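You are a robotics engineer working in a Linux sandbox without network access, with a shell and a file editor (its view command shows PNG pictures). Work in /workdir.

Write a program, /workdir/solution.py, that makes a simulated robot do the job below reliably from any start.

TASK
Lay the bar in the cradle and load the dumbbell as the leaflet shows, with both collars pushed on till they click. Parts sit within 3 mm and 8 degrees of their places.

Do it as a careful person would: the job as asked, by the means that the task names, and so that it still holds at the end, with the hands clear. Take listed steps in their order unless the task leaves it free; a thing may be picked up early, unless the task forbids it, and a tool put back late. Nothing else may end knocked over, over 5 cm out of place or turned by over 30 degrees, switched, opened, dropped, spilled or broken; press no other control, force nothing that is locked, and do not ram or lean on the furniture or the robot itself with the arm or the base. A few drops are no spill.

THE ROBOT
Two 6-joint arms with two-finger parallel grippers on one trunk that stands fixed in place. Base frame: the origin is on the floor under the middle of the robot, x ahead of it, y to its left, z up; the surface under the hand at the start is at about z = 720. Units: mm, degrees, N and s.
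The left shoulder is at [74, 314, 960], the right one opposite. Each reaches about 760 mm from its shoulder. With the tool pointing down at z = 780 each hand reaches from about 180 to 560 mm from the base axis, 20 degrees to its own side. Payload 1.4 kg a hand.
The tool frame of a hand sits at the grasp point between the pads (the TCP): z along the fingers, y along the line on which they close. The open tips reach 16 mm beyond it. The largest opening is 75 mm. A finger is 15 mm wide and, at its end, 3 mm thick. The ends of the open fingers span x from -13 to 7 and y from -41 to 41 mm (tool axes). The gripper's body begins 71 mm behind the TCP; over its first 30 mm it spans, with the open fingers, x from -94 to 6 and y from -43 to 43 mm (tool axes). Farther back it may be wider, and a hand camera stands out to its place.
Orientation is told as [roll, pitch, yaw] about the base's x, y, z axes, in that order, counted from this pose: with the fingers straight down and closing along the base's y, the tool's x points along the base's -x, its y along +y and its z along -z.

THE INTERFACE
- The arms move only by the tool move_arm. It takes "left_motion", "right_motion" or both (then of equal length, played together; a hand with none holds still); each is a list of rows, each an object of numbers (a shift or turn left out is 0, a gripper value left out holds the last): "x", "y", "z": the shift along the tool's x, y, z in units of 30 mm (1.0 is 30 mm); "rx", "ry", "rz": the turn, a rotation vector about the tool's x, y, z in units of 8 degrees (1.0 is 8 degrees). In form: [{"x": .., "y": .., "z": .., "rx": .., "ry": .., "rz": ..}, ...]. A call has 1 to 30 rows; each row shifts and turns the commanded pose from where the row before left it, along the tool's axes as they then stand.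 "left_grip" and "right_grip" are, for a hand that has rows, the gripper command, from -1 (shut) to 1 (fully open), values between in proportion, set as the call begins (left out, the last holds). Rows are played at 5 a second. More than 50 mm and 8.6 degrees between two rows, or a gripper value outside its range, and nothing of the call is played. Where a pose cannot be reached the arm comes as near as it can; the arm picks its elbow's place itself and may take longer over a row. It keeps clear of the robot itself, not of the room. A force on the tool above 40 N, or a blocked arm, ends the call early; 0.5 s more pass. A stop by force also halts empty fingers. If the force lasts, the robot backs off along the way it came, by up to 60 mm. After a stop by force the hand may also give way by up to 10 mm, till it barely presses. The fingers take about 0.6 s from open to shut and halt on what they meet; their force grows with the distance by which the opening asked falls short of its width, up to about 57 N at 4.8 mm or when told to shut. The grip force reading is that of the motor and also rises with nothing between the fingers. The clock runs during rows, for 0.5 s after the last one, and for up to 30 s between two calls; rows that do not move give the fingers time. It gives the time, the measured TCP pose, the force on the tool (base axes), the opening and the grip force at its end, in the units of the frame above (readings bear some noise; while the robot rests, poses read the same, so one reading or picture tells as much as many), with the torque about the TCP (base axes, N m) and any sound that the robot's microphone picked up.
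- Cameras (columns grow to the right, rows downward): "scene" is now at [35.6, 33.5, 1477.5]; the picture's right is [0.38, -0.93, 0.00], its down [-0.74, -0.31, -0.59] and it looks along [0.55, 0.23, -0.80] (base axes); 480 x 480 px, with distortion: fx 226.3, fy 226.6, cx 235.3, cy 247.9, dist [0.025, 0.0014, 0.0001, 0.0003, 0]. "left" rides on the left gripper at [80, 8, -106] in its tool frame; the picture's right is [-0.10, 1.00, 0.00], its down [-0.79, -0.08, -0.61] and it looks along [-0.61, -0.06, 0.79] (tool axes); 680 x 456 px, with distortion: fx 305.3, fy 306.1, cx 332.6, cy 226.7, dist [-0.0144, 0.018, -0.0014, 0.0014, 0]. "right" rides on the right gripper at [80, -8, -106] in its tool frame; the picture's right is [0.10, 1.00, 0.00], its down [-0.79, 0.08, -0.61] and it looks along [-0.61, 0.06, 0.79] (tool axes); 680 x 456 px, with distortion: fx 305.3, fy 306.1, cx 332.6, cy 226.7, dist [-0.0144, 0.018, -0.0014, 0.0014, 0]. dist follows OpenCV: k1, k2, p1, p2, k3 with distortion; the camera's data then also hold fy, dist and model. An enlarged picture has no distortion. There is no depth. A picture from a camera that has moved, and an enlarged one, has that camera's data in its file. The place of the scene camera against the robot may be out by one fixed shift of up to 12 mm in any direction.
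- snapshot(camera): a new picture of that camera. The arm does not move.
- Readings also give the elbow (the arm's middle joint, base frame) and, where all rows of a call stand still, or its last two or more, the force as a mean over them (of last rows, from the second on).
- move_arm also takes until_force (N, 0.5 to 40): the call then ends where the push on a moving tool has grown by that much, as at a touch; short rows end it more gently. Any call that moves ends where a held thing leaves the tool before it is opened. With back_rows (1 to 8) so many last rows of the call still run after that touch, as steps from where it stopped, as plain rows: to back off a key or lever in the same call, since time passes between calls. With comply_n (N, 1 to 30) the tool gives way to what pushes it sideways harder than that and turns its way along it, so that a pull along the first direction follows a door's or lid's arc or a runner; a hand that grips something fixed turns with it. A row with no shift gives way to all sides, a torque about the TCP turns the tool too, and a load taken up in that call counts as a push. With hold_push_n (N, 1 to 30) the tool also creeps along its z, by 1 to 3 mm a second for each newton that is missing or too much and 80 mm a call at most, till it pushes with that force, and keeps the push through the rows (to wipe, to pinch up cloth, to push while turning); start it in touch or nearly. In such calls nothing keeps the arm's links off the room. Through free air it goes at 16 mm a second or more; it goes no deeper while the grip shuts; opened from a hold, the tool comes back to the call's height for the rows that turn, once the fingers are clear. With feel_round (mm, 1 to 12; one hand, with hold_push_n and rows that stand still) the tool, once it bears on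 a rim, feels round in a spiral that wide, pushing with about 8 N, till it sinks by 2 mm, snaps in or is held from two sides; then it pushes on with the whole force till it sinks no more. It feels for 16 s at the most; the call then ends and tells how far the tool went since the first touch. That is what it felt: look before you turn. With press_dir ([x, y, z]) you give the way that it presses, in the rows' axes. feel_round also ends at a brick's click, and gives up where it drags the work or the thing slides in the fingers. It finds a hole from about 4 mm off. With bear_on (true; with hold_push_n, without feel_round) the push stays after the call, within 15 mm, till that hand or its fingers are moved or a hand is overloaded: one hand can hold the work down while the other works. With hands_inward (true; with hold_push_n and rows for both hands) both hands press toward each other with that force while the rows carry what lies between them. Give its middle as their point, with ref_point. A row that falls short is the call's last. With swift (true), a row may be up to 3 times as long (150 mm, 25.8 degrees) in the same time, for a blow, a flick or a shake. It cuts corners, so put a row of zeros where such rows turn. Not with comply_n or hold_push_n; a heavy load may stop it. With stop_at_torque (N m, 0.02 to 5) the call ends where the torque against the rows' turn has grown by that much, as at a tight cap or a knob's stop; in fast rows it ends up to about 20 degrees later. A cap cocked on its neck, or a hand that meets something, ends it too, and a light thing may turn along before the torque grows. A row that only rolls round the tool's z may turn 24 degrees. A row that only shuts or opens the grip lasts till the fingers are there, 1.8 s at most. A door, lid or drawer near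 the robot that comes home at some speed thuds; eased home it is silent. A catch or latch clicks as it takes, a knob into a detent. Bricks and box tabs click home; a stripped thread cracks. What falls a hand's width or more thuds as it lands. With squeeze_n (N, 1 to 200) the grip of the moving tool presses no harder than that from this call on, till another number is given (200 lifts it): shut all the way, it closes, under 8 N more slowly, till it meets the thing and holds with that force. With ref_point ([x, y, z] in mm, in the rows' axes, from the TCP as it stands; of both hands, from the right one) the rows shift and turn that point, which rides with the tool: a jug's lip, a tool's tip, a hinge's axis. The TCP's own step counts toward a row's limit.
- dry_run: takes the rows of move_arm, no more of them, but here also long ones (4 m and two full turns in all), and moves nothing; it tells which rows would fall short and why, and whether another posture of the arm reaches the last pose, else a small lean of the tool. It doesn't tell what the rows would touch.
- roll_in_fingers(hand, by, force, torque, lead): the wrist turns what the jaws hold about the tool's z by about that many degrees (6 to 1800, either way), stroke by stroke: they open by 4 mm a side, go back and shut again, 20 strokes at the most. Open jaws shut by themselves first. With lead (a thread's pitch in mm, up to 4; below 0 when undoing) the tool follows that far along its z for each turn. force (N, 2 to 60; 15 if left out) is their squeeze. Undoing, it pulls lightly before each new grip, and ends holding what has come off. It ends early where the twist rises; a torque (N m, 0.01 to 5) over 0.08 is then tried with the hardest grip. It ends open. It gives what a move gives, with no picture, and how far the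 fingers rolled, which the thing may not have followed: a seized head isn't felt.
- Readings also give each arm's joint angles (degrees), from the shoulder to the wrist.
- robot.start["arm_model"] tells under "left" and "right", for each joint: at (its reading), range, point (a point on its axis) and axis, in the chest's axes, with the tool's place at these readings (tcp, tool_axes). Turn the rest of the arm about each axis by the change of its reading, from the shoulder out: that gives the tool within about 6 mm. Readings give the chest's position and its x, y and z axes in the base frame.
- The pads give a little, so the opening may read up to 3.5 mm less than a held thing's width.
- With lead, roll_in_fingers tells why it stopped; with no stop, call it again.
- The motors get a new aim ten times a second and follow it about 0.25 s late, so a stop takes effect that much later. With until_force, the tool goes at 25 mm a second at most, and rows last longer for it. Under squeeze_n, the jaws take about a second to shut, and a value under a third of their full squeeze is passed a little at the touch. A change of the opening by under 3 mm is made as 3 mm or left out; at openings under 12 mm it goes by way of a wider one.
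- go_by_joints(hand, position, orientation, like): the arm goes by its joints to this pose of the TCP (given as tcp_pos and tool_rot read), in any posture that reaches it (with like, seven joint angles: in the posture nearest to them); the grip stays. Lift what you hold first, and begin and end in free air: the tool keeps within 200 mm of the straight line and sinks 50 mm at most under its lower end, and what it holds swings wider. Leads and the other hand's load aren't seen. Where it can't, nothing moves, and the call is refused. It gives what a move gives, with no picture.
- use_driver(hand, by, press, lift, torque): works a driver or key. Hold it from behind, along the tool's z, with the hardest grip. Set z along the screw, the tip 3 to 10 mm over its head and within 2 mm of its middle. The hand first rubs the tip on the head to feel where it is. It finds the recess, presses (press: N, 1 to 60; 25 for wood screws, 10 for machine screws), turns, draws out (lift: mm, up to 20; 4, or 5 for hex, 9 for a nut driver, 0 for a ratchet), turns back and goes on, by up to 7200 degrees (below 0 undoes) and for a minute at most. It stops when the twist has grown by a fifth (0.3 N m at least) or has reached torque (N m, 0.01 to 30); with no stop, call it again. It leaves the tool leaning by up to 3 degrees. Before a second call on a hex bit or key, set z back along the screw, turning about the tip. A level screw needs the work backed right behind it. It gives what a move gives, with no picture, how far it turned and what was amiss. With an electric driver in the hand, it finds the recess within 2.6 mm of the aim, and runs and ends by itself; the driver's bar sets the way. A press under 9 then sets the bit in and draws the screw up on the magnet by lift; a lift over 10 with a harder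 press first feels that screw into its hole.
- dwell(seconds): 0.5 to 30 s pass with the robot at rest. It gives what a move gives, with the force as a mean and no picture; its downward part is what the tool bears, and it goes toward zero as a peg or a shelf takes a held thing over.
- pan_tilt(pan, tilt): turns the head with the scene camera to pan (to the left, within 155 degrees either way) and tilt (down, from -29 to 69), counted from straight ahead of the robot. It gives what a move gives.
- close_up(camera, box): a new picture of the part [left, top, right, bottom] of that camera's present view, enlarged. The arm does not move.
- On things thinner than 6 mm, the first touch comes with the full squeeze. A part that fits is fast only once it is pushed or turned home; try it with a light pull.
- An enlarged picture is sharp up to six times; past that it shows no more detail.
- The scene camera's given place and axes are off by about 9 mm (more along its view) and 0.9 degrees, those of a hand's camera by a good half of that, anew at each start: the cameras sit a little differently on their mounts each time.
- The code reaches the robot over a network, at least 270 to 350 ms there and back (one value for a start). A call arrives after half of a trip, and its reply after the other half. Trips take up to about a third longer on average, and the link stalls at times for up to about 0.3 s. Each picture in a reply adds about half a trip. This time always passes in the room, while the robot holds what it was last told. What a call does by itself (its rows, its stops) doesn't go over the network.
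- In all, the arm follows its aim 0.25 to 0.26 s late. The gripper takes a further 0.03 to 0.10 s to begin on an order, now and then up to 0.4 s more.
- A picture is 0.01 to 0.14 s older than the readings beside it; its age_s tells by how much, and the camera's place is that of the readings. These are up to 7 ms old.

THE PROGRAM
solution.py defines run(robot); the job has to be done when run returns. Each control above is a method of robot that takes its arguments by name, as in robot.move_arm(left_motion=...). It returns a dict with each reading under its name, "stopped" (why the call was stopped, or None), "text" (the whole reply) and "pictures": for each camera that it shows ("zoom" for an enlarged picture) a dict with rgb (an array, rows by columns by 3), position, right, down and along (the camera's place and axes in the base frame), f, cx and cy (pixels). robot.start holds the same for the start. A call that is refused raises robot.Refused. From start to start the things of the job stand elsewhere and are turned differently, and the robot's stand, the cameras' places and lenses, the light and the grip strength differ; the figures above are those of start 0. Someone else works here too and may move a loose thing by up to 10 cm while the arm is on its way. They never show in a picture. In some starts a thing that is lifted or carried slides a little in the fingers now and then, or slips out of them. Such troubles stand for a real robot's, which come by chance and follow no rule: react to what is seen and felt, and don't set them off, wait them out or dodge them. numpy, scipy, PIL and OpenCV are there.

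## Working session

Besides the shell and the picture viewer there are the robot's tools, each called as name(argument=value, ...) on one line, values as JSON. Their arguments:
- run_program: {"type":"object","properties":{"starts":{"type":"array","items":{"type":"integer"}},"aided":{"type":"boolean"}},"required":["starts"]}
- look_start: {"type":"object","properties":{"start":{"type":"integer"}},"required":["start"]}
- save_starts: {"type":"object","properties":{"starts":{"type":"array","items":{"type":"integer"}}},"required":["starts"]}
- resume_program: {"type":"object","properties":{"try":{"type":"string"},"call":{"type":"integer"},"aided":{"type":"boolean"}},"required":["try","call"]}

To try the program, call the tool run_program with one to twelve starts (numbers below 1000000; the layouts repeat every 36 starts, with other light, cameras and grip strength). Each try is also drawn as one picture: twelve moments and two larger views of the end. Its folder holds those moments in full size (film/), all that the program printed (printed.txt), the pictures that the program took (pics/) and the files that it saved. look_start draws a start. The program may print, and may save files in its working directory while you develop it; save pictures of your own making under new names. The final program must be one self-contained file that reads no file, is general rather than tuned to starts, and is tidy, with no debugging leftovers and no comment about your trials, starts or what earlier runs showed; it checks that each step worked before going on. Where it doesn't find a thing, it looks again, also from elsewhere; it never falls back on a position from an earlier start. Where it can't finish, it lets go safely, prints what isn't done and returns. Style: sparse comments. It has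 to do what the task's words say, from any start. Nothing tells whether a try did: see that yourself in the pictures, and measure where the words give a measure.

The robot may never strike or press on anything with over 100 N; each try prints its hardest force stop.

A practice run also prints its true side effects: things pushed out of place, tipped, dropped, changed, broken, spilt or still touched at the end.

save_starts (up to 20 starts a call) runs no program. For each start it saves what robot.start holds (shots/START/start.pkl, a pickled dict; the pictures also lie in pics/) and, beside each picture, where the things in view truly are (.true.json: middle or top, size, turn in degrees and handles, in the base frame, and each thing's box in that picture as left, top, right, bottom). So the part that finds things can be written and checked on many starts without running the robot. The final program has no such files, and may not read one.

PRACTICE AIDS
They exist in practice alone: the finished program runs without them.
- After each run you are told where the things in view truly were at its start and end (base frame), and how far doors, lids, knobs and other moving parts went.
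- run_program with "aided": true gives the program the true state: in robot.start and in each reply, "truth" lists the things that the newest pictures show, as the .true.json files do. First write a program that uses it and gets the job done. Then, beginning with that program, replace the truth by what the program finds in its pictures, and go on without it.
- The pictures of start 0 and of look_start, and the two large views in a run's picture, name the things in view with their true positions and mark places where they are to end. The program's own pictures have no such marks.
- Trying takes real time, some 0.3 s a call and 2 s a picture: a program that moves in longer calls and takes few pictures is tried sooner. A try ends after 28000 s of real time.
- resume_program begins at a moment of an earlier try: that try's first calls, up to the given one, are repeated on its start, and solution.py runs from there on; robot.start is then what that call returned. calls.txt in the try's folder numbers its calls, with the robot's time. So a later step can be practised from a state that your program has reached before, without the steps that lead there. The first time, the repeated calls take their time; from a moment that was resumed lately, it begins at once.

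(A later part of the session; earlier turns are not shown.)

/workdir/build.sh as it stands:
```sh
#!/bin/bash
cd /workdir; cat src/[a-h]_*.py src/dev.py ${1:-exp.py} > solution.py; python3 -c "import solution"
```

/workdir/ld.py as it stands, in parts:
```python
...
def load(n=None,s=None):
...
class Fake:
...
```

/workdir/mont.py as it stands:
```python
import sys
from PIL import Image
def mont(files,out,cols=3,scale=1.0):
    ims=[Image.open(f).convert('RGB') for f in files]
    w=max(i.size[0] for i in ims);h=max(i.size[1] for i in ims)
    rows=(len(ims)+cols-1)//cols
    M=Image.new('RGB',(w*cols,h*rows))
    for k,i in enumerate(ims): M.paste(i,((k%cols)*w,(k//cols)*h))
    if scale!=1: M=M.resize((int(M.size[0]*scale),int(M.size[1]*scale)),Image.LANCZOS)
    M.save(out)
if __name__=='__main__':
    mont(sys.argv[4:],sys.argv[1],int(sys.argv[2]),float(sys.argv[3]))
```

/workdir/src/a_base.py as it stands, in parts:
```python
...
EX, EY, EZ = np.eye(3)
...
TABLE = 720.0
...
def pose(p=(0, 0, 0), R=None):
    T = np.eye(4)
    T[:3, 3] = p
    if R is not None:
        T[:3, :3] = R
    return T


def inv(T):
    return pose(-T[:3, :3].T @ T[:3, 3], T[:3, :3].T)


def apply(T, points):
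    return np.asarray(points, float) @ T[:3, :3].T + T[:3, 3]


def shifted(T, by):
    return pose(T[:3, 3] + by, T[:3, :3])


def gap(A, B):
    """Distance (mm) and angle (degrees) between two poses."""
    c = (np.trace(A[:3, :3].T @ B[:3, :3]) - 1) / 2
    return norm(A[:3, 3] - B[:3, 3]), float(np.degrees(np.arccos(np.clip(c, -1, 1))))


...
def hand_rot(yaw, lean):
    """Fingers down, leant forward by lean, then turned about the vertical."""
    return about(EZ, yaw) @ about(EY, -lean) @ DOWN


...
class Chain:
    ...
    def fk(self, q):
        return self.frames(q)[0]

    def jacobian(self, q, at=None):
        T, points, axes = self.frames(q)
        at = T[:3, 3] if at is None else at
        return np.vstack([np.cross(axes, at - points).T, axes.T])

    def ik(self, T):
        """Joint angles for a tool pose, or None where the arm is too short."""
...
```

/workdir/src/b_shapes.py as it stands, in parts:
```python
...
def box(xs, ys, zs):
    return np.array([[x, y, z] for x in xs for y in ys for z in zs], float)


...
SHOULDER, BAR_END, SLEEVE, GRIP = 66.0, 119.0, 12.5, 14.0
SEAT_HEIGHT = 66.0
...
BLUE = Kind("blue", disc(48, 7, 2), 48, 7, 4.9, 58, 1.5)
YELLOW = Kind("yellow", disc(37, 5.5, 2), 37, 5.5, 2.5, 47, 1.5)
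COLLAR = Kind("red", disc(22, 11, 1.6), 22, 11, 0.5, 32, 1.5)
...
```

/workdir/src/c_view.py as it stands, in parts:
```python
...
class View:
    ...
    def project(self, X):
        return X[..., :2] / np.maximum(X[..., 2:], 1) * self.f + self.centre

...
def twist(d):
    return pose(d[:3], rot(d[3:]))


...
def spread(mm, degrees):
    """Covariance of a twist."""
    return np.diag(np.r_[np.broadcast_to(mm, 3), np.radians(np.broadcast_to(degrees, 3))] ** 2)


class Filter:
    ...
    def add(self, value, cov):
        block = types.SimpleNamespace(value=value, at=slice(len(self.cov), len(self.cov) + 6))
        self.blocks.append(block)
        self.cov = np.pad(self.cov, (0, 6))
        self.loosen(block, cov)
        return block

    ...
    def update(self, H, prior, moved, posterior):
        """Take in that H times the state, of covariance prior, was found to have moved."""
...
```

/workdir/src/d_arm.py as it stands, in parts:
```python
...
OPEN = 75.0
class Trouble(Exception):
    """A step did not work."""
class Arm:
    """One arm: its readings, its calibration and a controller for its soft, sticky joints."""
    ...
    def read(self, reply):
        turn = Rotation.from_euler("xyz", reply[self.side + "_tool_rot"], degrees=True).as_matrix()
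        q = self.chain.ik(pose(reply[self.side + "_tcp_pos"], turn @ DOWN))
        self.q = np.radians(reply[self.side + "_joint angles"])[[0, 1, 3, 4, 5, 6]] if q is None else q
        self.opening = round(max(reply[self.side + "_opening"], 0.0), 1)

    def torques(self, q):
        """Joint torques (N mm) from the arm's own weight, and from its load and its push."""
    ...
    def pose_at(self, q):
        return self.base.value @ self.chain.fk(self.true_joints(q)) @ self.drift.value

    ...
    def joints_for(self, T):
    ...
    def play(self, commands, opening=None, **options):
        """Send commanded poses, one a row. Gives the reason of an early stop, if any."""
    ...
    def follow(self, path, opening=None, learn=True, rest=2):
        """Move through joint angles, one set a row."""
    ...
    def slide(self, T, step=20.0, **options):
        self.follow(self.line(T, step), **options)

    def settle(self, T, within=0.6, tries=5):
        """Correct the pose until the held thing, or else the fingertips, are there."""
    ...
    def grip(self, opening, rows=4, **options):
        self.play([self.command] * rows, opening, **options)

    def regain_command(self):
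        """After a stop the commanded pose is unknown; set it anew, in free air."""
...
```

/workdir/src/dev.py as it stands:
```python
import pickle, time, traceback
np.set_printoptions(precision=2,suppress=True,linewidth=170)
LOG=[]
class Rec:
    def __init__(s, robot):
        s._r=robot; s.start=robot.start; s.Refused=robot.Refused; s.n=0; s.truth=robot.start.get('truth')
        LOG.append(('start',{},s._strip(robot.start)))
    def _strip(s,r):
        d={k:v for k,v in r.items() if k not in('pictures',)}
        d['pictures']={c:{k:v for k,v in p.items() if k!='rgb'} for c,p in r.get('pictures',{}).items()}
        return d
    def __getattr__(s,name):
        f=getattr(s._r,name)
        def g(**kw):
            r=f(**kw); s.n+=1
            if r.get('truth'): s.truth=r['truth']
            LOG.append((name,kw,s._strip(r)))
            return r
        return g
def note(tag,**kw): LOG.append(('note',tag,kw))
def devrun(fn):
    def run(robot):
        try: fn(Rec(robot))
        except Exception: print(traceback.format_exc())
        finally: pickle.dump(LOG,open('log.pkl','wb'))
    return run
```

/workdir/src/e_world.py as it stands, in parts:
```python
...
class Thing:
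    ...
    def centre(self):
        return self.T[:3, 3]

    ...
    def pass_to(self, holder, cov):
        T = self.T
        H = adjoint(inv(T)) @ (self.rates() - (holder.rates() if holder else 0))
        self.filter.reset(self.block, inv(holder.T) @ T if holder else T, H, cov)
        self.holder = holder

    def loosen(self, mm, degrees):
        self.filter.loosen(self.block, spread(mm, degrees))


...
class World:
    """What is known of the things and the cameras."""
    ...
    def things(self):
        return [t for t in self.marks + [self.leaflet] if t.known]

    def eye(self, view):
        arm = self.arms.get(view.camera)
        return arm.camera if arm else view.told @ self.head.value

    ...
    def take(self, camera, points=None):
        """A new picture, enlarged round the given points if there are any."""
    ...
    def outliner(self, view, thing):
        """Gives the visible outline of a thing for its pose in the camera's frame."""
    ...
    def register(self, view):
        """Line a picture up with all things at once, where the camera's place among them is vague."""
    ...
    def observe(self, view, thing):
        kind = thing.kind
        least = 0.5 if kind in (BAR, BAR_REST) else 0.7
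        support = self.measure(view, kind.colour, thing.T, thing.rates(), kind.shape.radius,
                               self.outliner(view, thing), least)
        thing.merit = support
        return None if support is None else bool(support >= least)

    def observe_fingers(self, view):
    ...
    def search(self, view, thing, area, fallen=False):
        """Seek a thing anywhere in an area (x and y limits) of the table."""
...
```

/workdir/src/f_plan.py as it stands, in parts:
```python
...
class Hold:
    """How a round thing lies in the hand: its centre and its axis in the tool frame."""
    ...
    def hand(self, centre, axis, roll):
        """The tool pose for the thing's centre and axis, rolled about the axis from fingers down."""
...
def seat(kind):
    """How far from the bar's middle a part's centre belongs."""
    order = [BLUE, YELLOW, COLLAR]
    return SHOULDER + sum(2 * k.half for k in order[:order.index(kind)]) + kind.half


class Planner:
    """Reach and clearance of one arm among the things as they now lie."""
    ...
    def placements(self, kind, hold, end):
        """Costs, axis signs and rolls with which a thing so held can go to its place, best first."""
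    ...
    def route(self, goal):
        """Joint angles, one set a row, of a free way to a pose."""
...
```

```bash
cd /workdir && cat > src/g_job.py <<'E'


# ---------------------------------------------------------------- the job

WORK_AREA = ((230, 700), (-340, 660))


class Job:
    def __init__(self, robot):
        self.robot = robot
        self.world = World(robot)
        self.left, self.right = self.world.arms.values()
        self.calibrated = set()

    # ---- moving and looking

    def travel(self, arm, T, opening=None):
        arm.regain_command()
        arm.follow(Planner(self.world, arm).route(T), opening)

    def park(self, arm):
        T = pose([170, 540 * arm.sign, 1000], hand_rot(50 * arm.sign, 0))
        if gap(arm.T, T)[0] > 50:
            self.travel(arm, T)

    def survey(self):
        world = self.world
        self.robot.pan_tilt(pan=10, tilt=56)
        world.take("scene")
        view = world.take("scene", box([260, 800], [-340, 620], [TABLE]))
        world.search(view, world.leaflet, ((500, 830), (-50, 400)))
        for thing in [world.bar, *world.marks]:
            if not thing.known:
                world.search(view, thing, WORK_AREA)

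    def calibrate(self, arm):
        """Learn how the arm's readings and its camera are off, from views of the things."""
        world = self.world
        if arm in self.calibrated:
            return
        plates = [t.centre for t in world.parts[BLUE if arm is self.left else YELLOW] if t.known]
        middle = np.mean([world.cradle.centre, world.cradle.centre, *plates], axis=0) * [1, 1, 0] + (TABLE + 30) * EZ
        heading = np.degrees(np.arctan2(*(middle - arm.chain.point[0])[1::-1]))
        for turn, lean, distance in ((0, 35, 200), (25 * arm.sign, 25, 150)):
            T = pose(middle, hand_rot(heading / 2 + turn, lean)) @ pose([0, 0, -distance])
            self.travel(arm, T, OPEN)
            view = world.take(arm.side)
            world.observe_fingers(view)
            world.register(view)
            for thing in world.marks:
                if thing.known:
                    world.observe(view, thing)
        self.calibrated.add(arm)

    def pick(self, arm, thing, end):
        world = self.world
        _, hold, sign, roll = Planner(world, arm).grasp(thing, end)
        if hold is None:
            raise Trouble(f"the {thing.name} cannot be gripped")

        def grasp(back=0):
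            return hold.hand(thing.centre, sign * thing.axis, roll) @ pose(-back * EZ)
        self.travel(arm, grasp(75), OPEN)
        thing.loosen(1, [1, 0, 1])
        if not world.look(arm.side, [thing])[thing]:
            raise Trouble(f"the {thing.name} is not where it was")
        _, hold, sign, roll = Planner(world, arm).grasp(thing, end)
        self.travel(arm, grasp(45))
        if not world.look(arm.side, [thing])[thing]:
            raise Trouble(f"the {thing.name} is not where it was")
        arm.slide(grasp(30), opening=hold.width + 12)
        arm.settle(grasp(30), 1.0)
        arm.slide(grasp(), 6)
        world.look(arm.side, [thing])
        arm.settle(grasp(), 0.8)
        arm.grip(0)
        print(thing.name, "opening", arm.opening)
        if abs(arm.opening + 1.5 - hold.width) > 4:
            raise Trouble(f"the fingers missed the {thing.name}")
        thing.pass_to(arm, spread(1, [2, 0, 2]))
        arm.held, thing.in_slot = thing, False
        arm.bears = thing.kind.weight
        arm.slide(shifted(arm.T, 45 * EZ), 6)
        thing.loosen(1, [2, 0, 2])
        if not world.look(arm.side, [thing])[thing]:
            raise Trouble(f"the {thing.name} is not in the hand")
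        return hold

    def carrier(self, arm, hold, end):
        """Gives the tool pose that has the held thing at a place given in the cradle's axes."""
        _, sign, roll = Planner(self.world, arm).placements(arm.held.kind, hold, end)[0]

        def at(x=0.0, y=0.0, z=0.0):
            held, cradle = arm.held.block.value, self.world.cradle.T
            now = Hold(held[:3, 3], held[:3, 1] * np.sign(held[:3, 1] @ hold.along))
            return now.hand(apply(cradle, [x, y, SEAT_HEIGHT + z]), sign * cradle[:3, 1], roll)
        return at

    def release(self, arm, opening):
        thing = arm.held
        thing.pass_to(None, spread(0.5, [1, 0, 1]))
        arm.held = None
        arm.grip(opening)

    def lay_bar(self, arm, hold):
        world, bar = self.world, self.world.bar
        at = self.carrier(arm, hold, 0)
        self.travel(arm, at(z=55))
        world.look(arm.side, [bar])
        arm.slide(at(z=35), 8)
        arm.settle(at(z=35))
        world.look(arm.side, [bar])
        arm.settle(at(z=33), 0.4)
        arm.slide(at(z=15), 3)
        arm.slide(at(z=0), 3, learn=False)
        arm.bears = 0
        arm.slide(at(z=-1), 3, learn=False)
        world.look(arm.side, [bar])
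        print("bar", apply(inv(world.cradle.T), bar.centre))
        self.release(arm, 45)
        arm.slide(arm.T @ pose(-45 * EZ), 8)
        bar.loosen(2, [2, 0, 2])
        world.look(arm.side, [bar])
        print("bar", apply(inv(world.cradle.T), bar.centre))

    def thread(self, arm, hold, end):
        world, thing = self.world, arm.held
        kind, at = thing.kind, self.carrier(arm, hold, end)
        mouth = BAR_END + kind.half
        self.travel(arm, at(y=end * (mouth + 22)))
        thing.loosen(1, [1, 0, 1])
        world.look(arm.side, [thing])
        arm.settle(at(y=end * (mouth + 9)))
        world.look(arm.side, [thing])
        arm.settle(at(y=end * (mouth + 4)), 0.4)
        arm.slide(at(y=end * (mouth - 12)), 2, learn=False)
        world.look(arm.side, [thing])
        print(thing.name, apply(inv(world.cradle.T), thing.centre), mouth - 12)
        goal = seat(kind) + (10 if kind is YELLOW else -1)
        inward = -end * world.cradle.axis
        arm.heard = ""
        arm.slide(at(y=end * goal), 3, learn=False)
        for force in (3, 6, 10, 14, 18, 22, 26) if kind is COLLAR else (2, 4):
            print("   ", force, apply(inv(world.cradle.T), thing.centre), "click" in arm.heard)
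            if "click" in arm.heard:
                break
            arm.push = force * inward
            arm.slide(at(y=end * goal), 3, learn=False)
            if kind is YELLOW:
                break
        world.look(arm.side, [thing])
        print(thing.name, apply(inv(world.cradle.T), thing.centre), goal)
        arm.push, arm.bears = np.zeros(3), 0
        arm.follow([arm.q], learn=False)
        self.release(arm, hold.width + 5)
        arm.slide(arm.T @ pose(-50 * EZ), 6)
        thing.loosen(2, [2, 0, 2])
        world.look(arm.side, [thing])
        print(thing.name, apply(inv(world.cradle.T), thing.centre))
        thing.end = end

    def run(self):
        world = self.world
        for arm in (self.left, self.right):
            self.park(arm)
        self.survey()
        self.calibrate(self.left)
        self.lay_bar(self.left, self.pick(self.left, world.bar, 0))
        for kind, end, arm in ((BLUE, -1, self.left), (BLUE, 1, self.left), (YELLOW, 1, self.left),
                               (YELLOW, -1, self.right), (COLLAR, -1, self.right), (COLLAR, 1, self.left)):
            self.park(self.right if arm is self.left else self.left)
            self.calibrate(arm)
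            thing = max((t for t in world.parts[kind] if t.end is None), key=lambda t: end * t.centre[1])
            self.thread(arm, self.pick(arm, thing, end), end)
        self.park(self.left)
E
cat > exp.py <<'E'
def main(robot):
    Job(robot).run()
run=devrun(main)
E
cat >> src/dev.py <<'E'
def _overlay(w,view):
    im=view.rgb.clip(0,255).astype(np.uint8)[...,::-1].copy(); eye=w.eye(view)
    for t in w.things:
        M=inv(eye)@t.T; p,_=w.outliner(view,t)(M)
        for u,v in view.project(apply(M,p))[::2]+0.5: im[int(v),int(u)]=(0,255,0)
    return im
def _hook():
    look=World.look; follow=Arm.follow; observe=World.observe; take=World.take
    def _take(w,camera,points=None):
        w._view=take(w,camera,points); return w._view
    def _look(w,camera,*a,**k):
        r=look(w,camera,*a,**k)
        cv2.imwrite('ov_%03d.jpg'%w.robot.n,_overlay(w,w._view),[1,92])
        note('look',n=w.robot.n,camera=camera,things=[(t.name,t.T.copy(),getattr(t,'merit',None)) for t in w.marks],truth=w.robot.truth,arm={s:a.T for s,a in w.arms.items()})
        return r
    def _follow(a,path,*x,**k):
        try: return follow(a,path,*x,**k)
        finally: note('follow',n=a.robot.n,side=a.side,want=path[-1],got=a.q.copy(),wantT=a.pose_at(path[-1]),gotT=a.T,way=a.way.copy(),lead={s:v.copy() for s,v in a.lead.items()},rows=len(path),held=a.held and a.held.name)
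    World.look=_look; Arm.follow=_follow; World.take=_take
_hook()
E
./build.sh
```

```text
(no output)
```

run_program(starts=[11], aided=true)

```text
start 11: the program ran to its end; ended at 179 s after 99 calls; force stops 0; side effects: none; picture: runs/010_start11/film.png
truly, at the start (base frame, mm): dumbbell bar middle [373.0, 143.0, 741.0], turned -85.0 degrees; blue weight plate middle [437.0, 362.0, 778.0], turned -6.0 degrees; yellow weight plate middle [299.0, -49.0, 767.0], turned 177.0 degrees; blue weight plate middle [430.0, 303.0, 778.0], turned -6.0 degrees; yellow weight plate middle [296.0, -109.0, 767.0], turned 177.0 degrees; red collar middle [445.0, 422.0, 752.0], turned -6.0 degrees; red collar middle [287.0, -169.0, 752.0], turned -3.0 degrees; plate rest middle [293.0, -109.0, 732.0], turned -93.0 degrees; plate rest middle [441.0, 362.0, 735.0], turned -96.0 degrees; orange wound rope middle [401.0, -350.0, 736.0], turned -92.0 degrees; bar rest middle [300.0, 90.0, 737.0], turned -90.0 degrees; white rope tray middle [324.0, -495.0, 745.0], turned -90.0 degrees
truly, at the end (base frame, mm): dumbbell bar middle [469.0, 134.0, 788.0], turned -89.0 degrees; blue weight plate middle [437.0, 363.0, 778.0], turned -6.0 degrees; yellow weight plate middle [299.0, -49.0, 767.0], turned 177.0 degrees; blue weight plate middle [470.0, 25.0, 785.0], turned 2.0 degrees; yellow weight plate middle [296.0, -109.0, 767.0], turned 177.0 degrees; red collar middle [445.0, 422.0, 752.0], turned -6.0 degrees; red collar middle [287.0, -169.0, 752.0], turned -3.0 degrees; plate rest middle [441.0, 362.0, 735.0], turned -96.0 degrees; leaflet middle [700.0, 211.0, 853.0], turned -94.0 degrees; white rope tray middle [324.0, -495.0,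 745.0], turned -90.0 degrees; bar rest middle [300.0, 90.0, 737.0], turned -90.0 degrees; blue wound rope middle [285.0, -706.0, 736.0], turned -2.0 degrees; orange wound rope middle [401.0, -350.0, 736.0], turned -92.0 degrees; white rope tray middle [520.0, -495.0, 745.0], turned -90.0 degrees
bar opening 27.4
bar [-0.01  0.35 77.55]
bar [-0.75  3.02 66.61]
blue plate opening 13.9
blue plate [  -3.8  -122.97   65.07] 114.0
    2 [ -1.97 -83.88  67.12] False
    4 [  2.18 -65.49  65.93] False
blue plate [  2.28 -64.74  65.82] 72.0
blue plate [  0.33 -67.97  65.28]
blue plate opening 13.9
Traceback (most recent call last):
  File "solution.py", line 1310, in run
    try: fn(Rec(robot))
         ~~^^^^^^^^^^^^
  File "solution.py", line 1335, in main
    Job(robot).run()
    ~~~~~~~~~~~~~~^^
  File "solution.py", line 1286, in run
    self.thread(arm, self.pick(arm, thing, end), end)
                     ~~~~~~~~~^^^^^^^^^^^^^^^^^
  File "solution.py", line 1195, in pick
    arm.slide(shifted(arm.T, 45 * EZ), 6)
    ~~~~~~~~~^^^^^^^^^^^^^^^^^^^^^^^^^^^^
  File "solution.py", line 670, in slide
    self.follow(self.line(T, step), **options)
    ~~~~~~~~~~~^^^^^^^^^^^^^^^^^^^^^^^^^^^^^^^
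  File "solution.py", line 1330, in _follow
    try: return follow(a,path,*x,**k)
                ~~~~~~^^^^^^^^^^^^^^^
  File "solution.py", line 655, in follow
    raise Trouble(f"the {self.side} arm stopped: {stopped}")
<run_path>.Trouble: the left arm stopped: stopped in row 8 (left hand): the held thing left the tool; the commanded pose is now the measured one
```

```bash
cd /workdir; ls runs/010_start11; cat > show.py <<'E'
import sys; from ld import *; import solution as S
log,pics=load(sys.argv[1],sys.argv[2]); lo,hi=(int(sys.argv[3]),int(sys.argv[4])) if len(sys.argv)>3 else (0,9999)
n=0
for e in log[1:]:
    if e[0]!='note':
        n+=1; last=e
        if lo<=n<=hi:
            if e[2].get('stopped'): print(n,'STOP',e[2]['stopped'])
            if 'sound' in e[2].get('text','').lower(): print(n,[l for l in e[2]['text'].split('\n') if 'sound' in l.lower()])
        continue
    k=e[2]
    if not lo<=n<=hi: continue
    if e[1]=='follow' and 'f' in (sys.argv[5] if len(sys.argv)>5 else 'fl'):
        print(n,k['side'][0],k['rows'],'to',k['wantT'][:3,3].round(),'err',(k['gotT']-k['wantT'])[:3,3].round(1),np.degrees(k['got']-k['want']).round(1),'F',np.round(last[2][k['side']+'_force']),last[2][k['side']+'_opening'])
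    if e[1]=='look' and 'l' in (sys.argv[5] if len(sys.argv)>5 else 'fl'):
        print(n,'LOOK',' '.join(f"{t[0][:3]}{t[2]:.2f}" for t in k['things'] if t[2] is not None),'|',' '.join(f"{x['name'][:4]}{[int(c) for c in x['centre']]}/{x['yaw']:.0f}/{x['tilt']}" for x in (k['truth'] or []) if x['centre'][2]>779 and 'leaf' not in x['name']))
E
python3 show.py 10 11
```

```text
calls.txt
film
film.png
log.pkl
ov_011.jpg
ov_013.jpg
ov_019.jpg
ov_026.jpg
ov_028.jpg
ov_035.jpg
ov_044.jpg
ov_047.jpg
ov_049.jpg
ov_051.jpg
ov_056.jpg
ov_060.jpg
ov_062.jpg
ov_068.jpg
ov_075.jpg
ov_079.jpg
ov_083.jpg
ov_085.jpg
ov_087.jpg
ov_092.jpg
pics
printed.txt
solution.py
1 l 7 to [ 170.  540. 1000.] err [-0.9 -0.  -3.9] [-0.2  0.2  0.7 -0.5 -0.  -0.2] F [-2. -5. -2.] 75.0
2 r 19 to [ 170. -540. 1000.] err [-3.1  3.  -1.3] [-0.  -0.4  0.8  0.1  0.5  0.4] F [ 3. -4.  2.] 75.0
6 l 17 to [350. 246. 914.] err [-2.2 -0.3 -0.4] [ 0.4 -0.4  0.4  0.1  0.4  0.2] F [ 5. -0.  1.] 75.0
8 l 6 to [405. 215. 886.] err [0.5 0.7 2.7] [-0.4 -0.2 -0.4  0.5 -0.5 -0.3] F [-6.  4. -2.] 75.0
10 l 18 to [374. 151. 822.] err [-0.2  0.   0.4] [-0.1 -0.  -0.1  0.2 -0.2  0.2] F [-5.  3.  1.] 75.0
11 LOOK cra0.89 bar0.86 bar0.84 | 
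12 l 2 to [373. 150. 791.] err [-2.  -0.4 -1.2] [ 0.4 -0.   0.4 -0.3  0.3  0.2] F [1. 2. 2.] 75.0
13 LOOK cra0.97 bar0.85 bar0.84 | 
14 l 1 to [373. 150. 776.] err [ 1.  -1.3  1.1] [ 0.1 -0.1 -0.2  0.1 -0.1 -0.1] F [ 0. -1.  2.] 40.0
15 l 1 to [373. 150. 776.] err [ 1.3 -0.2  1. ] [-0.  -0.1 -0.2  0.1  0.1 -0.2] F [-0. -0.  3.] 40.0
16 l 1 to [373. 150. 776.] err [-1.8  0.6 -1.8] [ 0.   0.2  0.2 -0.1 -0.1  0.1] F [-1.  1.  2.] 40.0
17 l 1 to [373. 150. 776.] err [ 0.3 -0.2  0.4] [ 0.1  0.  -0.2  0.1  0.1  0.4] F [-1.  1. -2.] 40.0
18 l 6 to [373. 150. 746.] err [ 1.2 -0.8  1. ] [-0.1 -0.  -0.3  0.2 -0.2  0.1] F [-0. -1.  3.] 40.0
19 LOOK cra0.91 bar0.75 bar0.74 | 
20 l 1 to [373. 150. 746.] err [ 0.7 -1.7  0.2] [ 0.2 -0.  -0.1 -0.2  0.1 -0.1] F [ 1. -1.  3.] 40.0
21 l 1 to [373. 150. 746.] err [-1.2  0.7 -0.4] [ 0.   0.1  0.1  0.2  0.  -0.1] F [-2. -0.  2.] 40.0
22 l 1 to [373. 150. 746.] err [ 0.8 -0.4  0.2] [-0.  -0.1  0.1 -0.2 -0.1 -0.3] F [-0. -1. -1.] 40.0
23 l 1 to [373. 150. 746.] err [ 0.2 -0.1 -0.4] [-0.  -0.   0.1 -0.2 -0.  -0.1] F [-3.  2.  1.] 40.0
25 l 8 to [374. 150. 790.] err [ 3.3 -1.6 -0.3] [-0.   0.2 -0.3 -0.6  0.1  0.2] F [ 1. -1. -9.] 27.4
26 LOOK cra0.96 bar0.66 bar0.85 | dumb[375, 141, 784]/-85/39
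27 l 12 to [470. 100. 844.] err [ 2.2 -1.5 16.1] [-0.3 -2.1 -0.3  0.5 -0.9  0.1] F [-5.  4. -7.] 27.4
28 LOOK cra0.85 yel0.98 bar0.61 bar0.90 | dumb[472, 92, 856]/-90/43
29 l 5 to [470.  99. 824.] err [ 6.  -3.1 14.1] [-0.1 -1.3 -1.1  0.4 -0.1 -0.3] F [-0.  1. -2.] 27.4
30 l 2 to [470.  99. 824.] err [ 0.6 -0.5 -1.1] [ 0.   0.3 -0.3  0.  -0.  -0.2] F [-1.  2. -4.] 27.4
31 l 1 to [470.  99. 824.] err [-1.9  0.  -3.2] [ 0.2  0.2  0.5 -0.3  0.1 -0.1] F [ 5. -2. -4.] 27.4
32 l 1 to [470.  99. 824.] err [ 0.2  1.7 -1.2] [-0.2  0.1  0.1 -0.   0.  -0.1] F [-2.  0. -6.] 27.4
33 l 1 to [470.  99. 824.] err [-0.4 -0.7 -0.8] [ 0.1  0.2 -0.1  0.   0.1  0. ] F [-0.  1. -7.] 27.4
34 l 1 to [470.  99. 824.] err [-0.7  1.8 -1. ] [-0.1  0.1  0.1  0.1  0.   0.1] F [ 4. -2. -5.] 27.4
35 LOOK cra0.92 yel1.00 bar0.65 bar0.91 | dumb[468, 93, 819]/-91/42
36 l 1 to [471. 100. 822.] err [-0.3 -0.6  0.5] [ 0.1  0.  -0.1  0.1  0.   0. ] F [-7.  4. -6.] 27.4
37 l 1 to [471. 100. 822.] err [-0.3 -0.6  0.3] [ 0.1  0.  -0.1  0.1  0.   0. ] F [ 1. -1. -3.] 27.4
38 l 1 to [471. 100. 822.] err [-0.3 -0.3 -0.7] [ 0.1 -0.   0.2 -0.3  0.1  0. ] F [ 3. -2. -4.] 27.4
39 l 1 to [471. 100. 822.] err [-1.1  0.6 -0.3] [ 0.   0.1 -0.   0.3  0.1  0.2] F [-6.  4. -7.] 27.4
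40 l 1 to [471. 100. 822.] err [ 2.3 -1.1  3. ] [-0.1  0.  -0.8  0.3  0.   0.1] F [-5.  4. -6.] 27.4
41 l 8 to [471.  99. 804.] err [ 0.8 -2.9  9.8] [ 0.2 -1.1 -0.4  0.7 -0.1  0.1] F [-1.  1.  0.] 27.4
42 l 9 to [470.  99. 789.] err [ 2.5  0.4 14.9] [-0.  -1.8 -0.1  0.9  0.6  0.1] F [-2.  1.  7.] 27.4
43 l 7 to [470.  99. 788.] err [ 1.   1.5 11.2] [-0.1 -1.3 -0.2  0.9  0.6  1.8] F [-5.  3. 12.] 27.2
44 LOOK cra0.91 yel1.00 bar0.38 bar0.84 | dumb[470, 93, 796]/-90/40
46 l 6 to [466.  99. 818.] err [ -4.9   8.2 -23.6] [-0.5  2.4  1.4 -1.4  0.1 -0.2] F [ 4. -1. -3.] 45.3
47 LOOK cra0.86 bar0.63 bar0.85 | dumb[469, 93, 796]/-90/45
48 l 13 to [426. 309. 894.] err [-10.5   3.   -0.6] [-0.3 -0.2  0.9  1.5  0.4 -0.3] F [8. 0. 0.] 75.0
49 LOOK cra0.97 blu1.00 blu0.97 col0.40 bar0.45 bar0.90 | dumb[469, 93, 796]/-90/45
50 l 2 to [426. 308. 863.] err [ -1.9   1.4 -14.8] [ 0.1  2.6 -0.2 -0.3  0.8  0.1] F [0. 1. 2.] 75.0
51 LOOK cra0.90 blu0.98 blu0.97 col0.48 bar0.00 bar1.00 | dumb[469, 93, 796]/-90/45
52 l 1 to [426. 308. 848.] err [-0.2 -1.2 -0.6] [ 0.2  0.2 -0.1  0.1  0.   0.2] F [ 6.  0. -0.] 26.1
53 l 1 to [426. 308. 848.] err [-0.2 -0.9 -0.5] [ 0.2  0.2 -0.1  0.1  0.  -0. ] F [ 7. -0. -2.] 26.1
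54 l 1 to [426. 308. 848.] err [ 0.1 -0.  -0.6] [-0.1 -0.   0.2 -0.2 -0.2 -0.3] F [8. 0. 0.] 26.1
55 l 5 to [427. 308. 818.] err [-0.  -0.4  1.8] [ 0.1 -0.4  0.3 -0.1  0.1 -0.1] F [-0. -0.  2.] 26.1
56 LOOK cra0.90 blu0.98 blu0.99 col0.53 bar0.40 | dumb[469, 93, 796]/-90/45
57 l 1 to [426. 308. 818.] err [ 0.6 -0.4  0.3] [ 0.1 -0.1  0.  -0.2  0.1  0.1] F [-8.  0.  0.] 26.1
59 l 8 to [427. 308. 862.] err [ 4.4 -0.2  0. ] [ 0.   0.5 -0.9 -0.1 -0.  -0.1] F [ 1. -1. -8.] 13.9
60 LOOK cra0.93 blu0.97 blu0.88 col0.49 bar0.43 | dumb[469, 93, 796]/-90/45 blue[435, 302, 821]/-1/90
61 l 25 to [451. -53. 821.] err [-5.9 -1.   1.4] [ 0.2 -0.1 -0.5  1.6 -1.   0.3] F [ 0. -1. -3.] 13.9
62 LOOK cra0.93 blu0.91 bar0.24 | dumb[469, 93, 796]/-90/45 blue[463, -63, 789]/-1/90
63 l 2 to [451. -40. 821.] err [ 1.5 -2.3  3.2] [ 0.1 -0.3 -0.1 -0.4  0.1  0. ] F [ 6. -8. -5.] 13.9
64 l 1 to [451. -40. 821.] err [-2.7  2.2 -0.6] [ 0.  -0.1  0.1  0.8 -0.  -0.3] F [-2.  1. -4.] 13.9
65 l 1 to [451. -40. 821.] err [-1.6  1.2 -0.3] [ 0.   0.  -0.1  0.6 -0.  -0.1] F [-7.  8. -4.] 13.9
66 l 1 to [451. -40. 821.] err [ 0.5 -0.4  0.1] [-0.  -0.   0.1 -0.3 -0.  -0.2] F [-2.  1. -1.] 13.9
67 l 1 to [451. -40. 821.] err [ 0.1  0.5 -0.4] [-0.   0.  -0.   0.1  0.   0.1] F [-5.  4. -4.] 13.9
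68 LOOK cra0.89 blu0.91 bar0.19 | dumb[469, 93, 796]/-90/45 blue[468, -45, 787]/0/90
69 l 1 to [451. -35. 821.] err [-0.4 -0.1 -1.9] [ 0.   0.1  0.2 -0.3 -0.   0.2] F [ 7. -8. -7.] 13.9
70 l 1 to [451. -35. 821.] err [-0.2 -0.4  0. ] [-0.1 -0.1  0.1 -0.1 -0.3  0.2] F [ 4. -6. -7.] 13.9
71 l 1 to [451. -35. 821.] err [ 0.6  2.  -1.6] [-0.3  0.1  0.2 -0.1 -0.3 -0.2] F [-2.  0. -4.] 13.9
72 l 1 to [451. -35. 821.] err [-0.1  2.4  1.1] [-0.1 -0.3  0.2  0.3  0.1 -0.2] F [ 3. -3. -8.] 13.9
73 l 1 to [451. -35. 821.] err [ 1.4 -1.4  0.6] [-0.  -0.1  0.2 -0.7 -0.  -0. ] F [-1.  1. -3.] 13.9
74 l 9 to [451. -19. 821.] err [-2.6 -7.4 -0.5] [ 0.4  0.3 -0.5 -0.1 -1.2  0.3] F [  6. -10.  -6.] 13.9
75 LOOK cra0.88 blu0.93 bar0.24 | dumb[470, 95, 796]/-90/43 blue[465, -33, 785]/-2/89
76 l 17 to [451.  23. 820.] err [ -1.7 -10.3   1.2] [ 0.5  0.  -0.2 -0.9 -1.8  0.2] F [ 6. -9. -7.] 13.9
77 l 4 to [451.  23. 820.] err [ 2.1  6.1 -0. ] [-0.6 -0.1  0.1  0.3  0.2 -0.2] F [ 6. -6. -6.] 13.9
78 l 2 to [451.  23. 820.] err [ 2.4  5.5 -1.2] [-0.7  0.1  0.1  0.2  0.1 -0. ] F [-6.  5. -4.] 13.9
79 LOOK cra0.84 blu0.83 bar0.42 | dumb[469, 134, 788]/-89/34 blue[471, 25, 787]/2/91
80 l 1 to [453.  30. 821.] err [-1.6 -1.6 -2.4] [ 0.2  0.3  0.  -0.1 -0.2  0.1] F [-2.  4.  1.] 13.9
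82 l 9 to [427.  27. 863.] err [7.1 0.7 3.3] [-0.3  0.  -0.5 -0.7  0.9  0. ] F [ 6. -3. -2.] 18.9
83 LOOK cra0.64 blu0.94 bar0.47 | dumb[469, 134, 788]/-89/34 blue[470, 25, 785]/2/91
84 l 16 to [433. 368. 892.] err [ 0.6  5.7 -0.6] [-0.6  0.2 -0.2 -0.2  0.5 -0.1] F [-8. -1. -1.] 75.0
85 LOOK cra0.63 blu0.92 blu0.93 col0.33 bar0.64 | dumb[469, 134, 788]/-89/34 blue[470, 25, 785]/2/91
86 l 2 to [432. 367. 863.] err [-2.4 -1.9 -5.8] [ 0.2  0.2  1.2 -0.9 -0.1 -0.1] F [1. 0. 2.] 75.0
87 LOOK cra0.90 blu1.00 blu0.95 col0.33 bar0.57 | dumb[469, 134, 788]/-89/34 blue[470, 25, 785]/2/91
88 l 1 to [432. 367. 847.] err [-1.3 -1.2  1.1] [ 0.2  0.  -0.2  0.6  0.1  0.1] F [-2.  0.  1.] 26.1
89 l 1 to [432. 367. 847.] err [1.6 0.  0.4] [ 0.1 -0.1 -0.1 -0.3  0.1  0.1] F [-0. -0.  3.] 26.1
90 l 1 to [432. 367. 847.] err [ 0.7 -0.3 -0. ] [ 0.1 -0.   0.  -0.2  0.   0.1] F [ 1. -0.  2.] 26.1
91 l 5 to [432. 367. 817.] err [1.4 1.  3.2] [-0.1 -0.3 -0.3  0.3 -0.   0. ] F [-0. -0.  2.] 26.1
92 LOOK cra0.97 blu0.99 col0.31 bar0.45 | dumb[469, 134, 788]/-89/34 blue[470, 25, 785]/2/91
93 l 1 to [432. 367. 817.] err [ 1.1 -0.8 -0.1] [ 0.1  0.  -0.1 -0.1 -0.1  0.1] F [ 0. -2.  2.] 26.1
94 l 1 to [432. 367. 817.] err [-1.4 -0.5  1.3] [ 0.1 -0.2 -0.   0.5  0.1 -0. ] F [ 8.  1. -1.] 26.1
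95 l 1 to [432. 367. 817.] err [-1.1 -1.5 -0.8] [ 0.2  0.   0.2  0.  -0.1 -0.1] F [-2. -0.  3.] 26.1
96 l 1 to [432. 367. 817.] err [5.9 0.6 3.9] [ 0.1 -0.1 -1.   0.   0.1 -0. ] F [-0. -0. -2.] 26.1
97 l 1 to [432. 367. 817.] err [2.2 0.5 0.3] [-0.1  0.1 -0.3 -0.2 -0.1  0. ] F [-0. -0.  2.] 26.1
99 STOP stopped in row 8 (left hand): the held thing left the tool; the commanded pose is now the measured one
99 l 8 to [434. 368. 862.] err [-0.9 -0.4  2.3] [ 0.  -0.7  0.6 -0.2 -0.1 -0.1] F [-1. -0. -0.] 0.0
```

View /workdir/runs/010_start11/film.png

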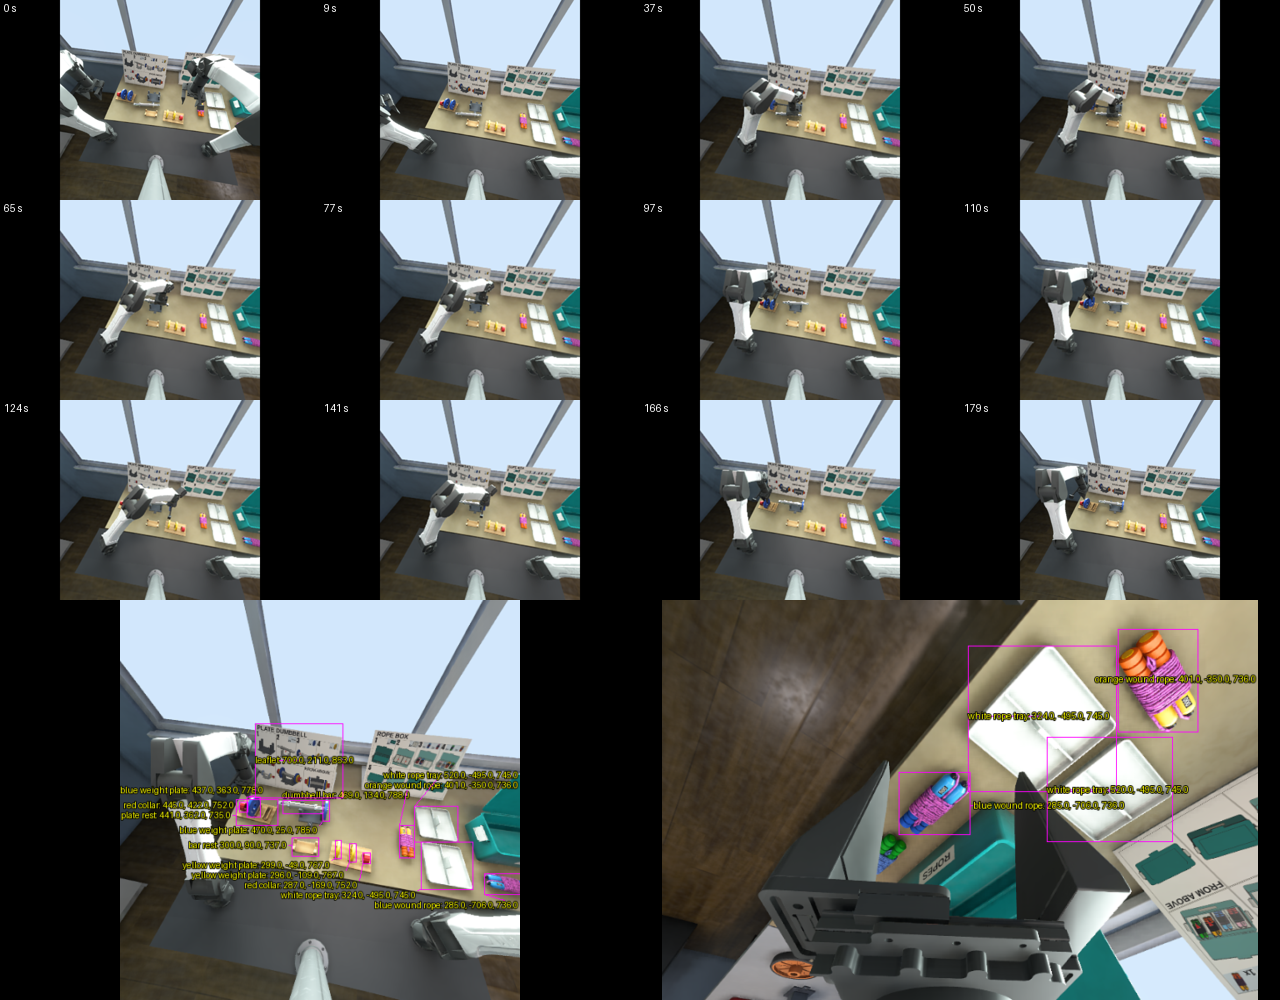

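```bash
cd /workdir && python3 mont.py tmp/m.png 2 1 runs/010_start11/ov_0{35,47,68,83}.jpg; cat > fr.py <<'E'
import sys; from ld import *; import solution as S
def series(n,s,side='left'):
    log,pics=load(n,s); w=S.World(Fake(log)); a=w.arms[side]; cmd=a.command.copy(); out=[]; k=0; prev=a.q.copy()
    for e in log[1:]:
        if e[0]=='note':
            if e[1]=='follow' and e[2]['side']==side: out[-1].update(way=e[2]['way'],held=e[2]['held'])
            continue
        k+=1
        if e[0]=='move_arm' and side+'_motion' in e[1]:
            cs=[]
            for r in e[1][side+'_motion']:
                cmd=cmd@S.twist(np.r_[[r[c]*30 for c in 'xyz'],np.radians([r[c]*8 for c in ('rx','ry','rz')])]); cs.append(a.chain.ik(cmd))
            a.read(e[2]); out.append(dict(n=k,q=a.q.copy(),prev=prev,cmd=cs[-1],cs=cs,own=a.torques(a.q)[0]/1000,F=e[2][side+'_force'],M=e[2][side+'_ft_torque'],J=a.chain.jacobian(a.q),t=e[2]['clock'])); prev=a.q.copy()
            if e[2]['stopped']: cmd=a.chain.fk(a.q)
    return out
if __name__=='__main__':
  for o in series(sys.argv[1],sys.argv[2]):
    if 'way' in o and not o['held']:
        print(o['n'],'lead',np.degrees(o['cmd']-o['q']),'moved',np.degrees(o['q']-o['prev']).clip(-9,9),'own',o['own'][1:].round(1))
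E
python3 fr.py 10 11
```

```text
1 lead [-0.18  0.92 -1.59  1.2  -0.56  0.6 ] moved [-9.    1.9  -9.    7.11 -0.24  9.  ] own [ 6.4  5.2  0.1  0.  -0. ]
6 lead [-0.05 -0.71  0.49 -0.79  0.15  0.38] moved [ 9.   -9.    9.   -9.    4.81  9.  ] own [ 3.7  5.9  1.  -0.   0. ]
8 lead [ 0.31  1.15 -1.19  0.67  0.68  0.69] moved [ 5.08  9.   -9.    9.    9.    9.  ] own [ 7.   5.5  0.7 -0.2  0. ]
10 lead [ 0.4   1.16 -1.09  0.51 -0.37 -0.67] moved [ 9.  9. -9.  9. -9. -9.] own [ 8.9  4.6  0.1 -0.  -0. ]
12 lead [ 0.02  1.18  0.05 -0.48 -0.65 -0.86] moved [ 0.52  3.68  2.82 -6.54 -0.22 -0.18] own [ 9.   4.3  0.1 -0.  -0. ]
14 lead [-0.24  1.24  0.3  -0.58 -0.55 -0.75] moved [-0.23  1.8   0.34 -2.61 -0.28 -0.22] own [ 9.1  4.2  0.1 -0.  -0. ]
15 lead [-0.23  1.3   0.48 -0.67  0.56 -0.68] moved [-0.07  0.01  0.06 -0.03  0.22 -0.07] own [ 9.1  4.1  0.1 -0.  -0. ]
16 lead [-0.26  1.13  0.23 -0.55 -0.45  0.54] moved [ 0.02  0.23  0.43 -0.2  -0.22  0.33] own [ 9.1  4.1  0.1 -0.  -0. ]
17 lead [-0.27 -0.76 -0.92  0.39  0.41  0.31] moved [ 0.04 -0.12 -0.42  0.23  0.25  0.23] own [ 9.1  4.1  0.1 -0.  -0. ]
18 lead [-0.14  1.14  0.57 -0.79 -0.25 -0.82] moved [-0.1   4.3   0.9  -5.31 -0.3  -0.29] own [ 9.3  3.8  0.1 -0.  -0. ]
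20 lead [-0.37  1.15  0.61 -0.6   0.32 -0.73] moved [-0.01  0.08  0.18 -0.37  0.2  -0.21] own [ 9.3  3.8  0.1 -0.  -0. ]
21 lead [-0.4   1.08  0.5   0.22 -0.26 -0.72] moved [-0.21  0.07  0.14  0.37 -0.07 -0.01] own [ 9.3  3.8  0.1 -0.  -0. ]
22 lead [-0.35 -0.64 -1.04 -0.35 -0.19 -0.49] moved [-0.04 -0.18  0.04 -0.42 -0.08 -0.24] own [ 9.3  3.8  0.1 -0.  -0. ]
23 lead [-0.36  1.1  -1.16  0.44 -0.29  0.43] moved [ 0.01  0.11 -0.    0.03  0.02  0.21] own [ 9.3  3.8  0.1 -0.  -0. ]
46 lead [ 0.43 -1.67 -0.99  1.67 -0.25  0.56] moved [ 0.33 -1.32 -2.19  6.08  0.1   0.61] own [12.   4.9  0.  -0.1 -0. ]
48 lead [ 0.04 -1.47  0.68  0.13 -0.51  0.86] moved [-9.   -9.    9.    6.48 -8.46  9.  ] own [ 9.6  5.1  0.1 -0.  -0. ]
50 lead [ 0.32  0.59  0.91 -0.82  0.56  0.72] moved [ 0.79  4.83  3.16 -7.88  1.1   0.49] own [10.   4.9  0.1 -0.  -0. ]
52 lead [ 0.11 -1.67  1.04 -0.96 -0.56 -0.82] moved [ 0.25 -1.12  1.89 -2.63 -0.57  0.05] own [ 9.9  4.9  0.1 -0.  -0. ]
53 lead [-0.13 -1.85  1.17 -1.1  -0.55 -0.79] moved [-0.02 -0.02  0.    0.01 -0.   -0.22] own [ 9.9  4.9  0.1 -0.  -0. ]
54 lead [-0.08 -1.83  1.01 -0.87 -0.33 -0.57] moved [-0.22 -0.2   0.29 -0.38 -0.23 -0.22] own [ 9.9  4.9  0.1 -0.  -0. ]
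55 lead [-0.    1.04  0.74 -0.75  0.39  0.77] moved [ 0.14  2.22  3.09 -5.54  0.28  0.14] own [10.   4.8  0.1 -0.  -0. ]
57 lead [-0.16  1.14 -1.04  0.29 -0.39 -0.68] moved [-0.1   0.33 -0.22  0.   -0.09  0.2 ] own [10.   4.8  0.1 -0.  -0. ]
82 lead [ 0.53 -1.88  1.44  0.05  0.61  0.64] moved [ 1.86 -7.31  0.9   6.09  1.73  2.16] own [10.1  5.6  0.7 -0.2  0. ]
84 lead [ 0.4   1.08 -0.57  0.3  -0.52 -0.45] moved [-9.    3.18 -9.    9.   -9.   -9.  ] own [10.1  5.2  0.1 -0.  -0. ]
86 lead [ 0.34  0.93  0.26 -0.37 -0.39 -0.43] moved [ 1.1   1.66  5.97 -6.48 -0.55 -0.1 ] own [10.1  5.   0.1 -0.  -0. ]
88 lead [ 0.23  0.9   0.49 -1.01 -0.46 -0.46] moved [-0.    1.17 -0.02 -0.93 -0.05 -0.  ] own [10.2  5.   0.1 -0.  -0. ]
89 lead [ 0.18  0.98  0.55 -0.75 -0.47 -0.44] moved [-0.12 -0.08  0.16 -0.91  0.01 -0.02] own [10.2  5.   0.1 -0.  -0. ]
90 lead [ 0.12  0.92  0.55  0.45 -0.41 -0.46] moved [ 0.    0.04  0.07  0.11 -0.05  0.  ] own [10.2  5.   0.1 -0.  -0. ]
91 lead [ 0.25  1.22  0.9  -1.04 -0.41 -0.39] moved [-0.16  2.22  2.72 -5.14 -0.05 -0.06] own [10.3  4.8  0.1 -0.  -0. ]
93 lead [ 0.16  1.17  1.   -0.93 -0.39 -0.43] moved [-0.02  0.34  0.32 -0.54 -0.07 -0.02] own [10.3  4.8  0.1 -0.  -0. ]
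94 lead [ 0.06 -1.73  1.01 -0.    0.51 -0.36] moved [ 0.01 -0.2   0.1   0.57  0.21 -0.09] own [10.3  4.8  0.1 -0.  -0. ]
95 lead [-0.1   1.14  0.8  -0.94 -0.34 -0.42] moved [ 0.06  0.19  0.21 -0.44 -0.22 -0.03] own [10.3  4.8  0.1 -0.  -0. ]
96 lead [-0.19 -1.64  0.41 -0.96  0.43 -0.49] moved [-0.07 -0.12 -1.19  0.02  0.2   0.03] own [10.4  4.9  0.1 -0.  -0. ]
97 lead [-0.14  1.07  1.08 -0.72 -0.28 -0.51] moved [-0.15  0.17  0.7  -0.22 -0.15  0.05] own [10.4  4.8  0.1 -0.  -0. ]
```

View /workdir/tmp/m.png

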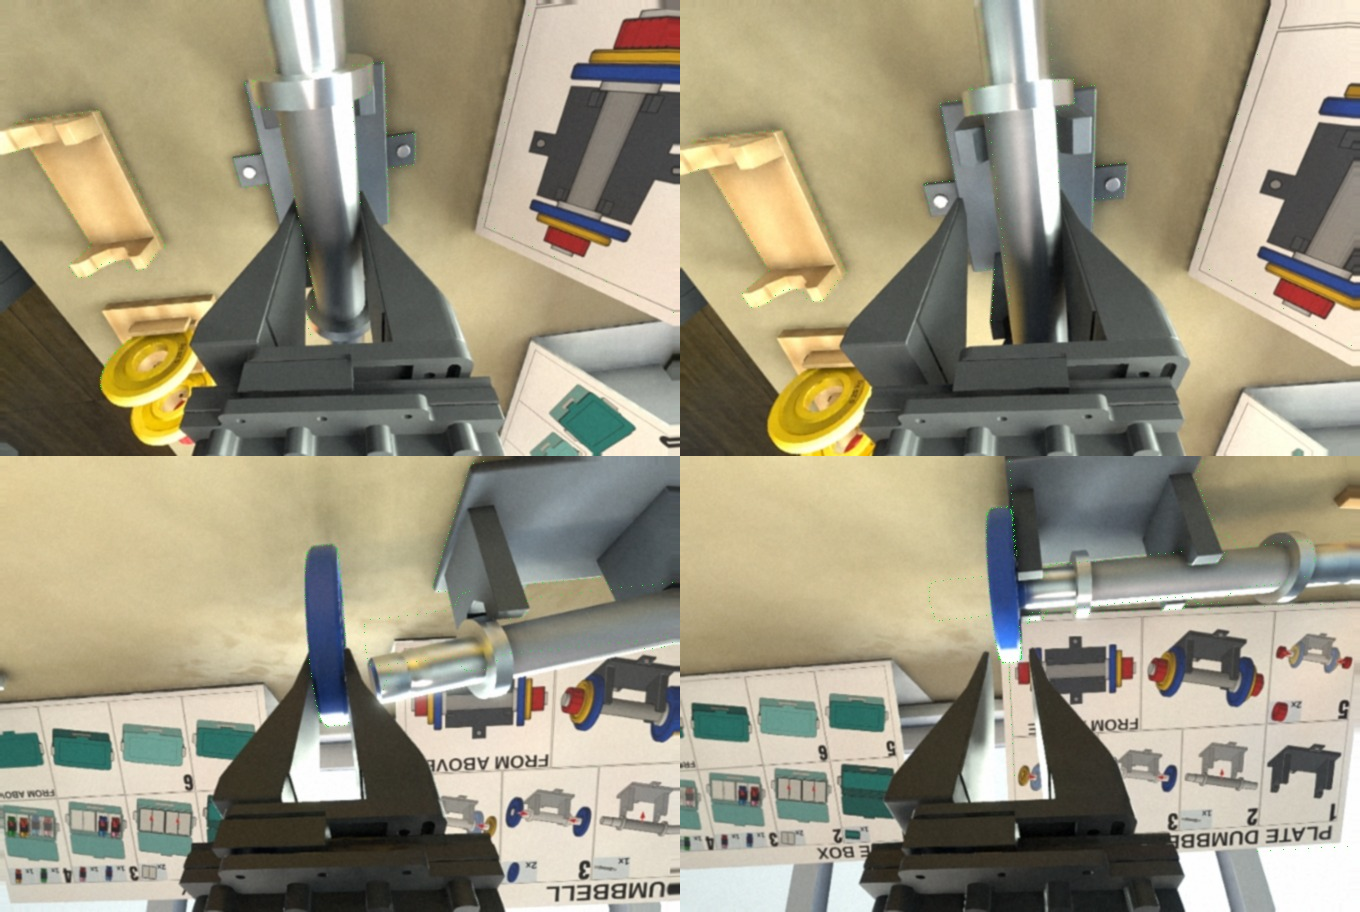

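```bash
cd /workdir && cat > exp1.py <<'E'
def main(robot):
    j=Job(robot); a=j.left; j.park(j.right)
    q1=a.joints_for(pose([450,100,900],hand_rot(0,30))); n=20
    a.follow([a.q+(q1-a.q)*(k+1)/n for k in range(n)])
    def go(d,rest=1): a.play([a.chain.fk(q1+np.radians(x)) for x in d]+[a.chain.fk(q1+np.radians(d[-1]))]*rest)
    go(np.linspace(0,-4,6)); go(np.linspace(-4,0,12))
    for k in range(1,19): go([0.06*k])
    go(np.linspace(1,-3,12))
    for k in range(1,13): go([-3-0.06*k])
    for k in range(3): go([-3.72],5)
    for st in (0.1,0.3,0.6,1.2,2.4):
        go(np.linspace(-4,-8,4)); go(list(np.linspace(-8,-st*3-0.5,4))+list(np.arange(-3,1)*st),0); go([0],2)
run=devrun(main)
E
./build.sh exp1.py
```

```text
(no output)
```

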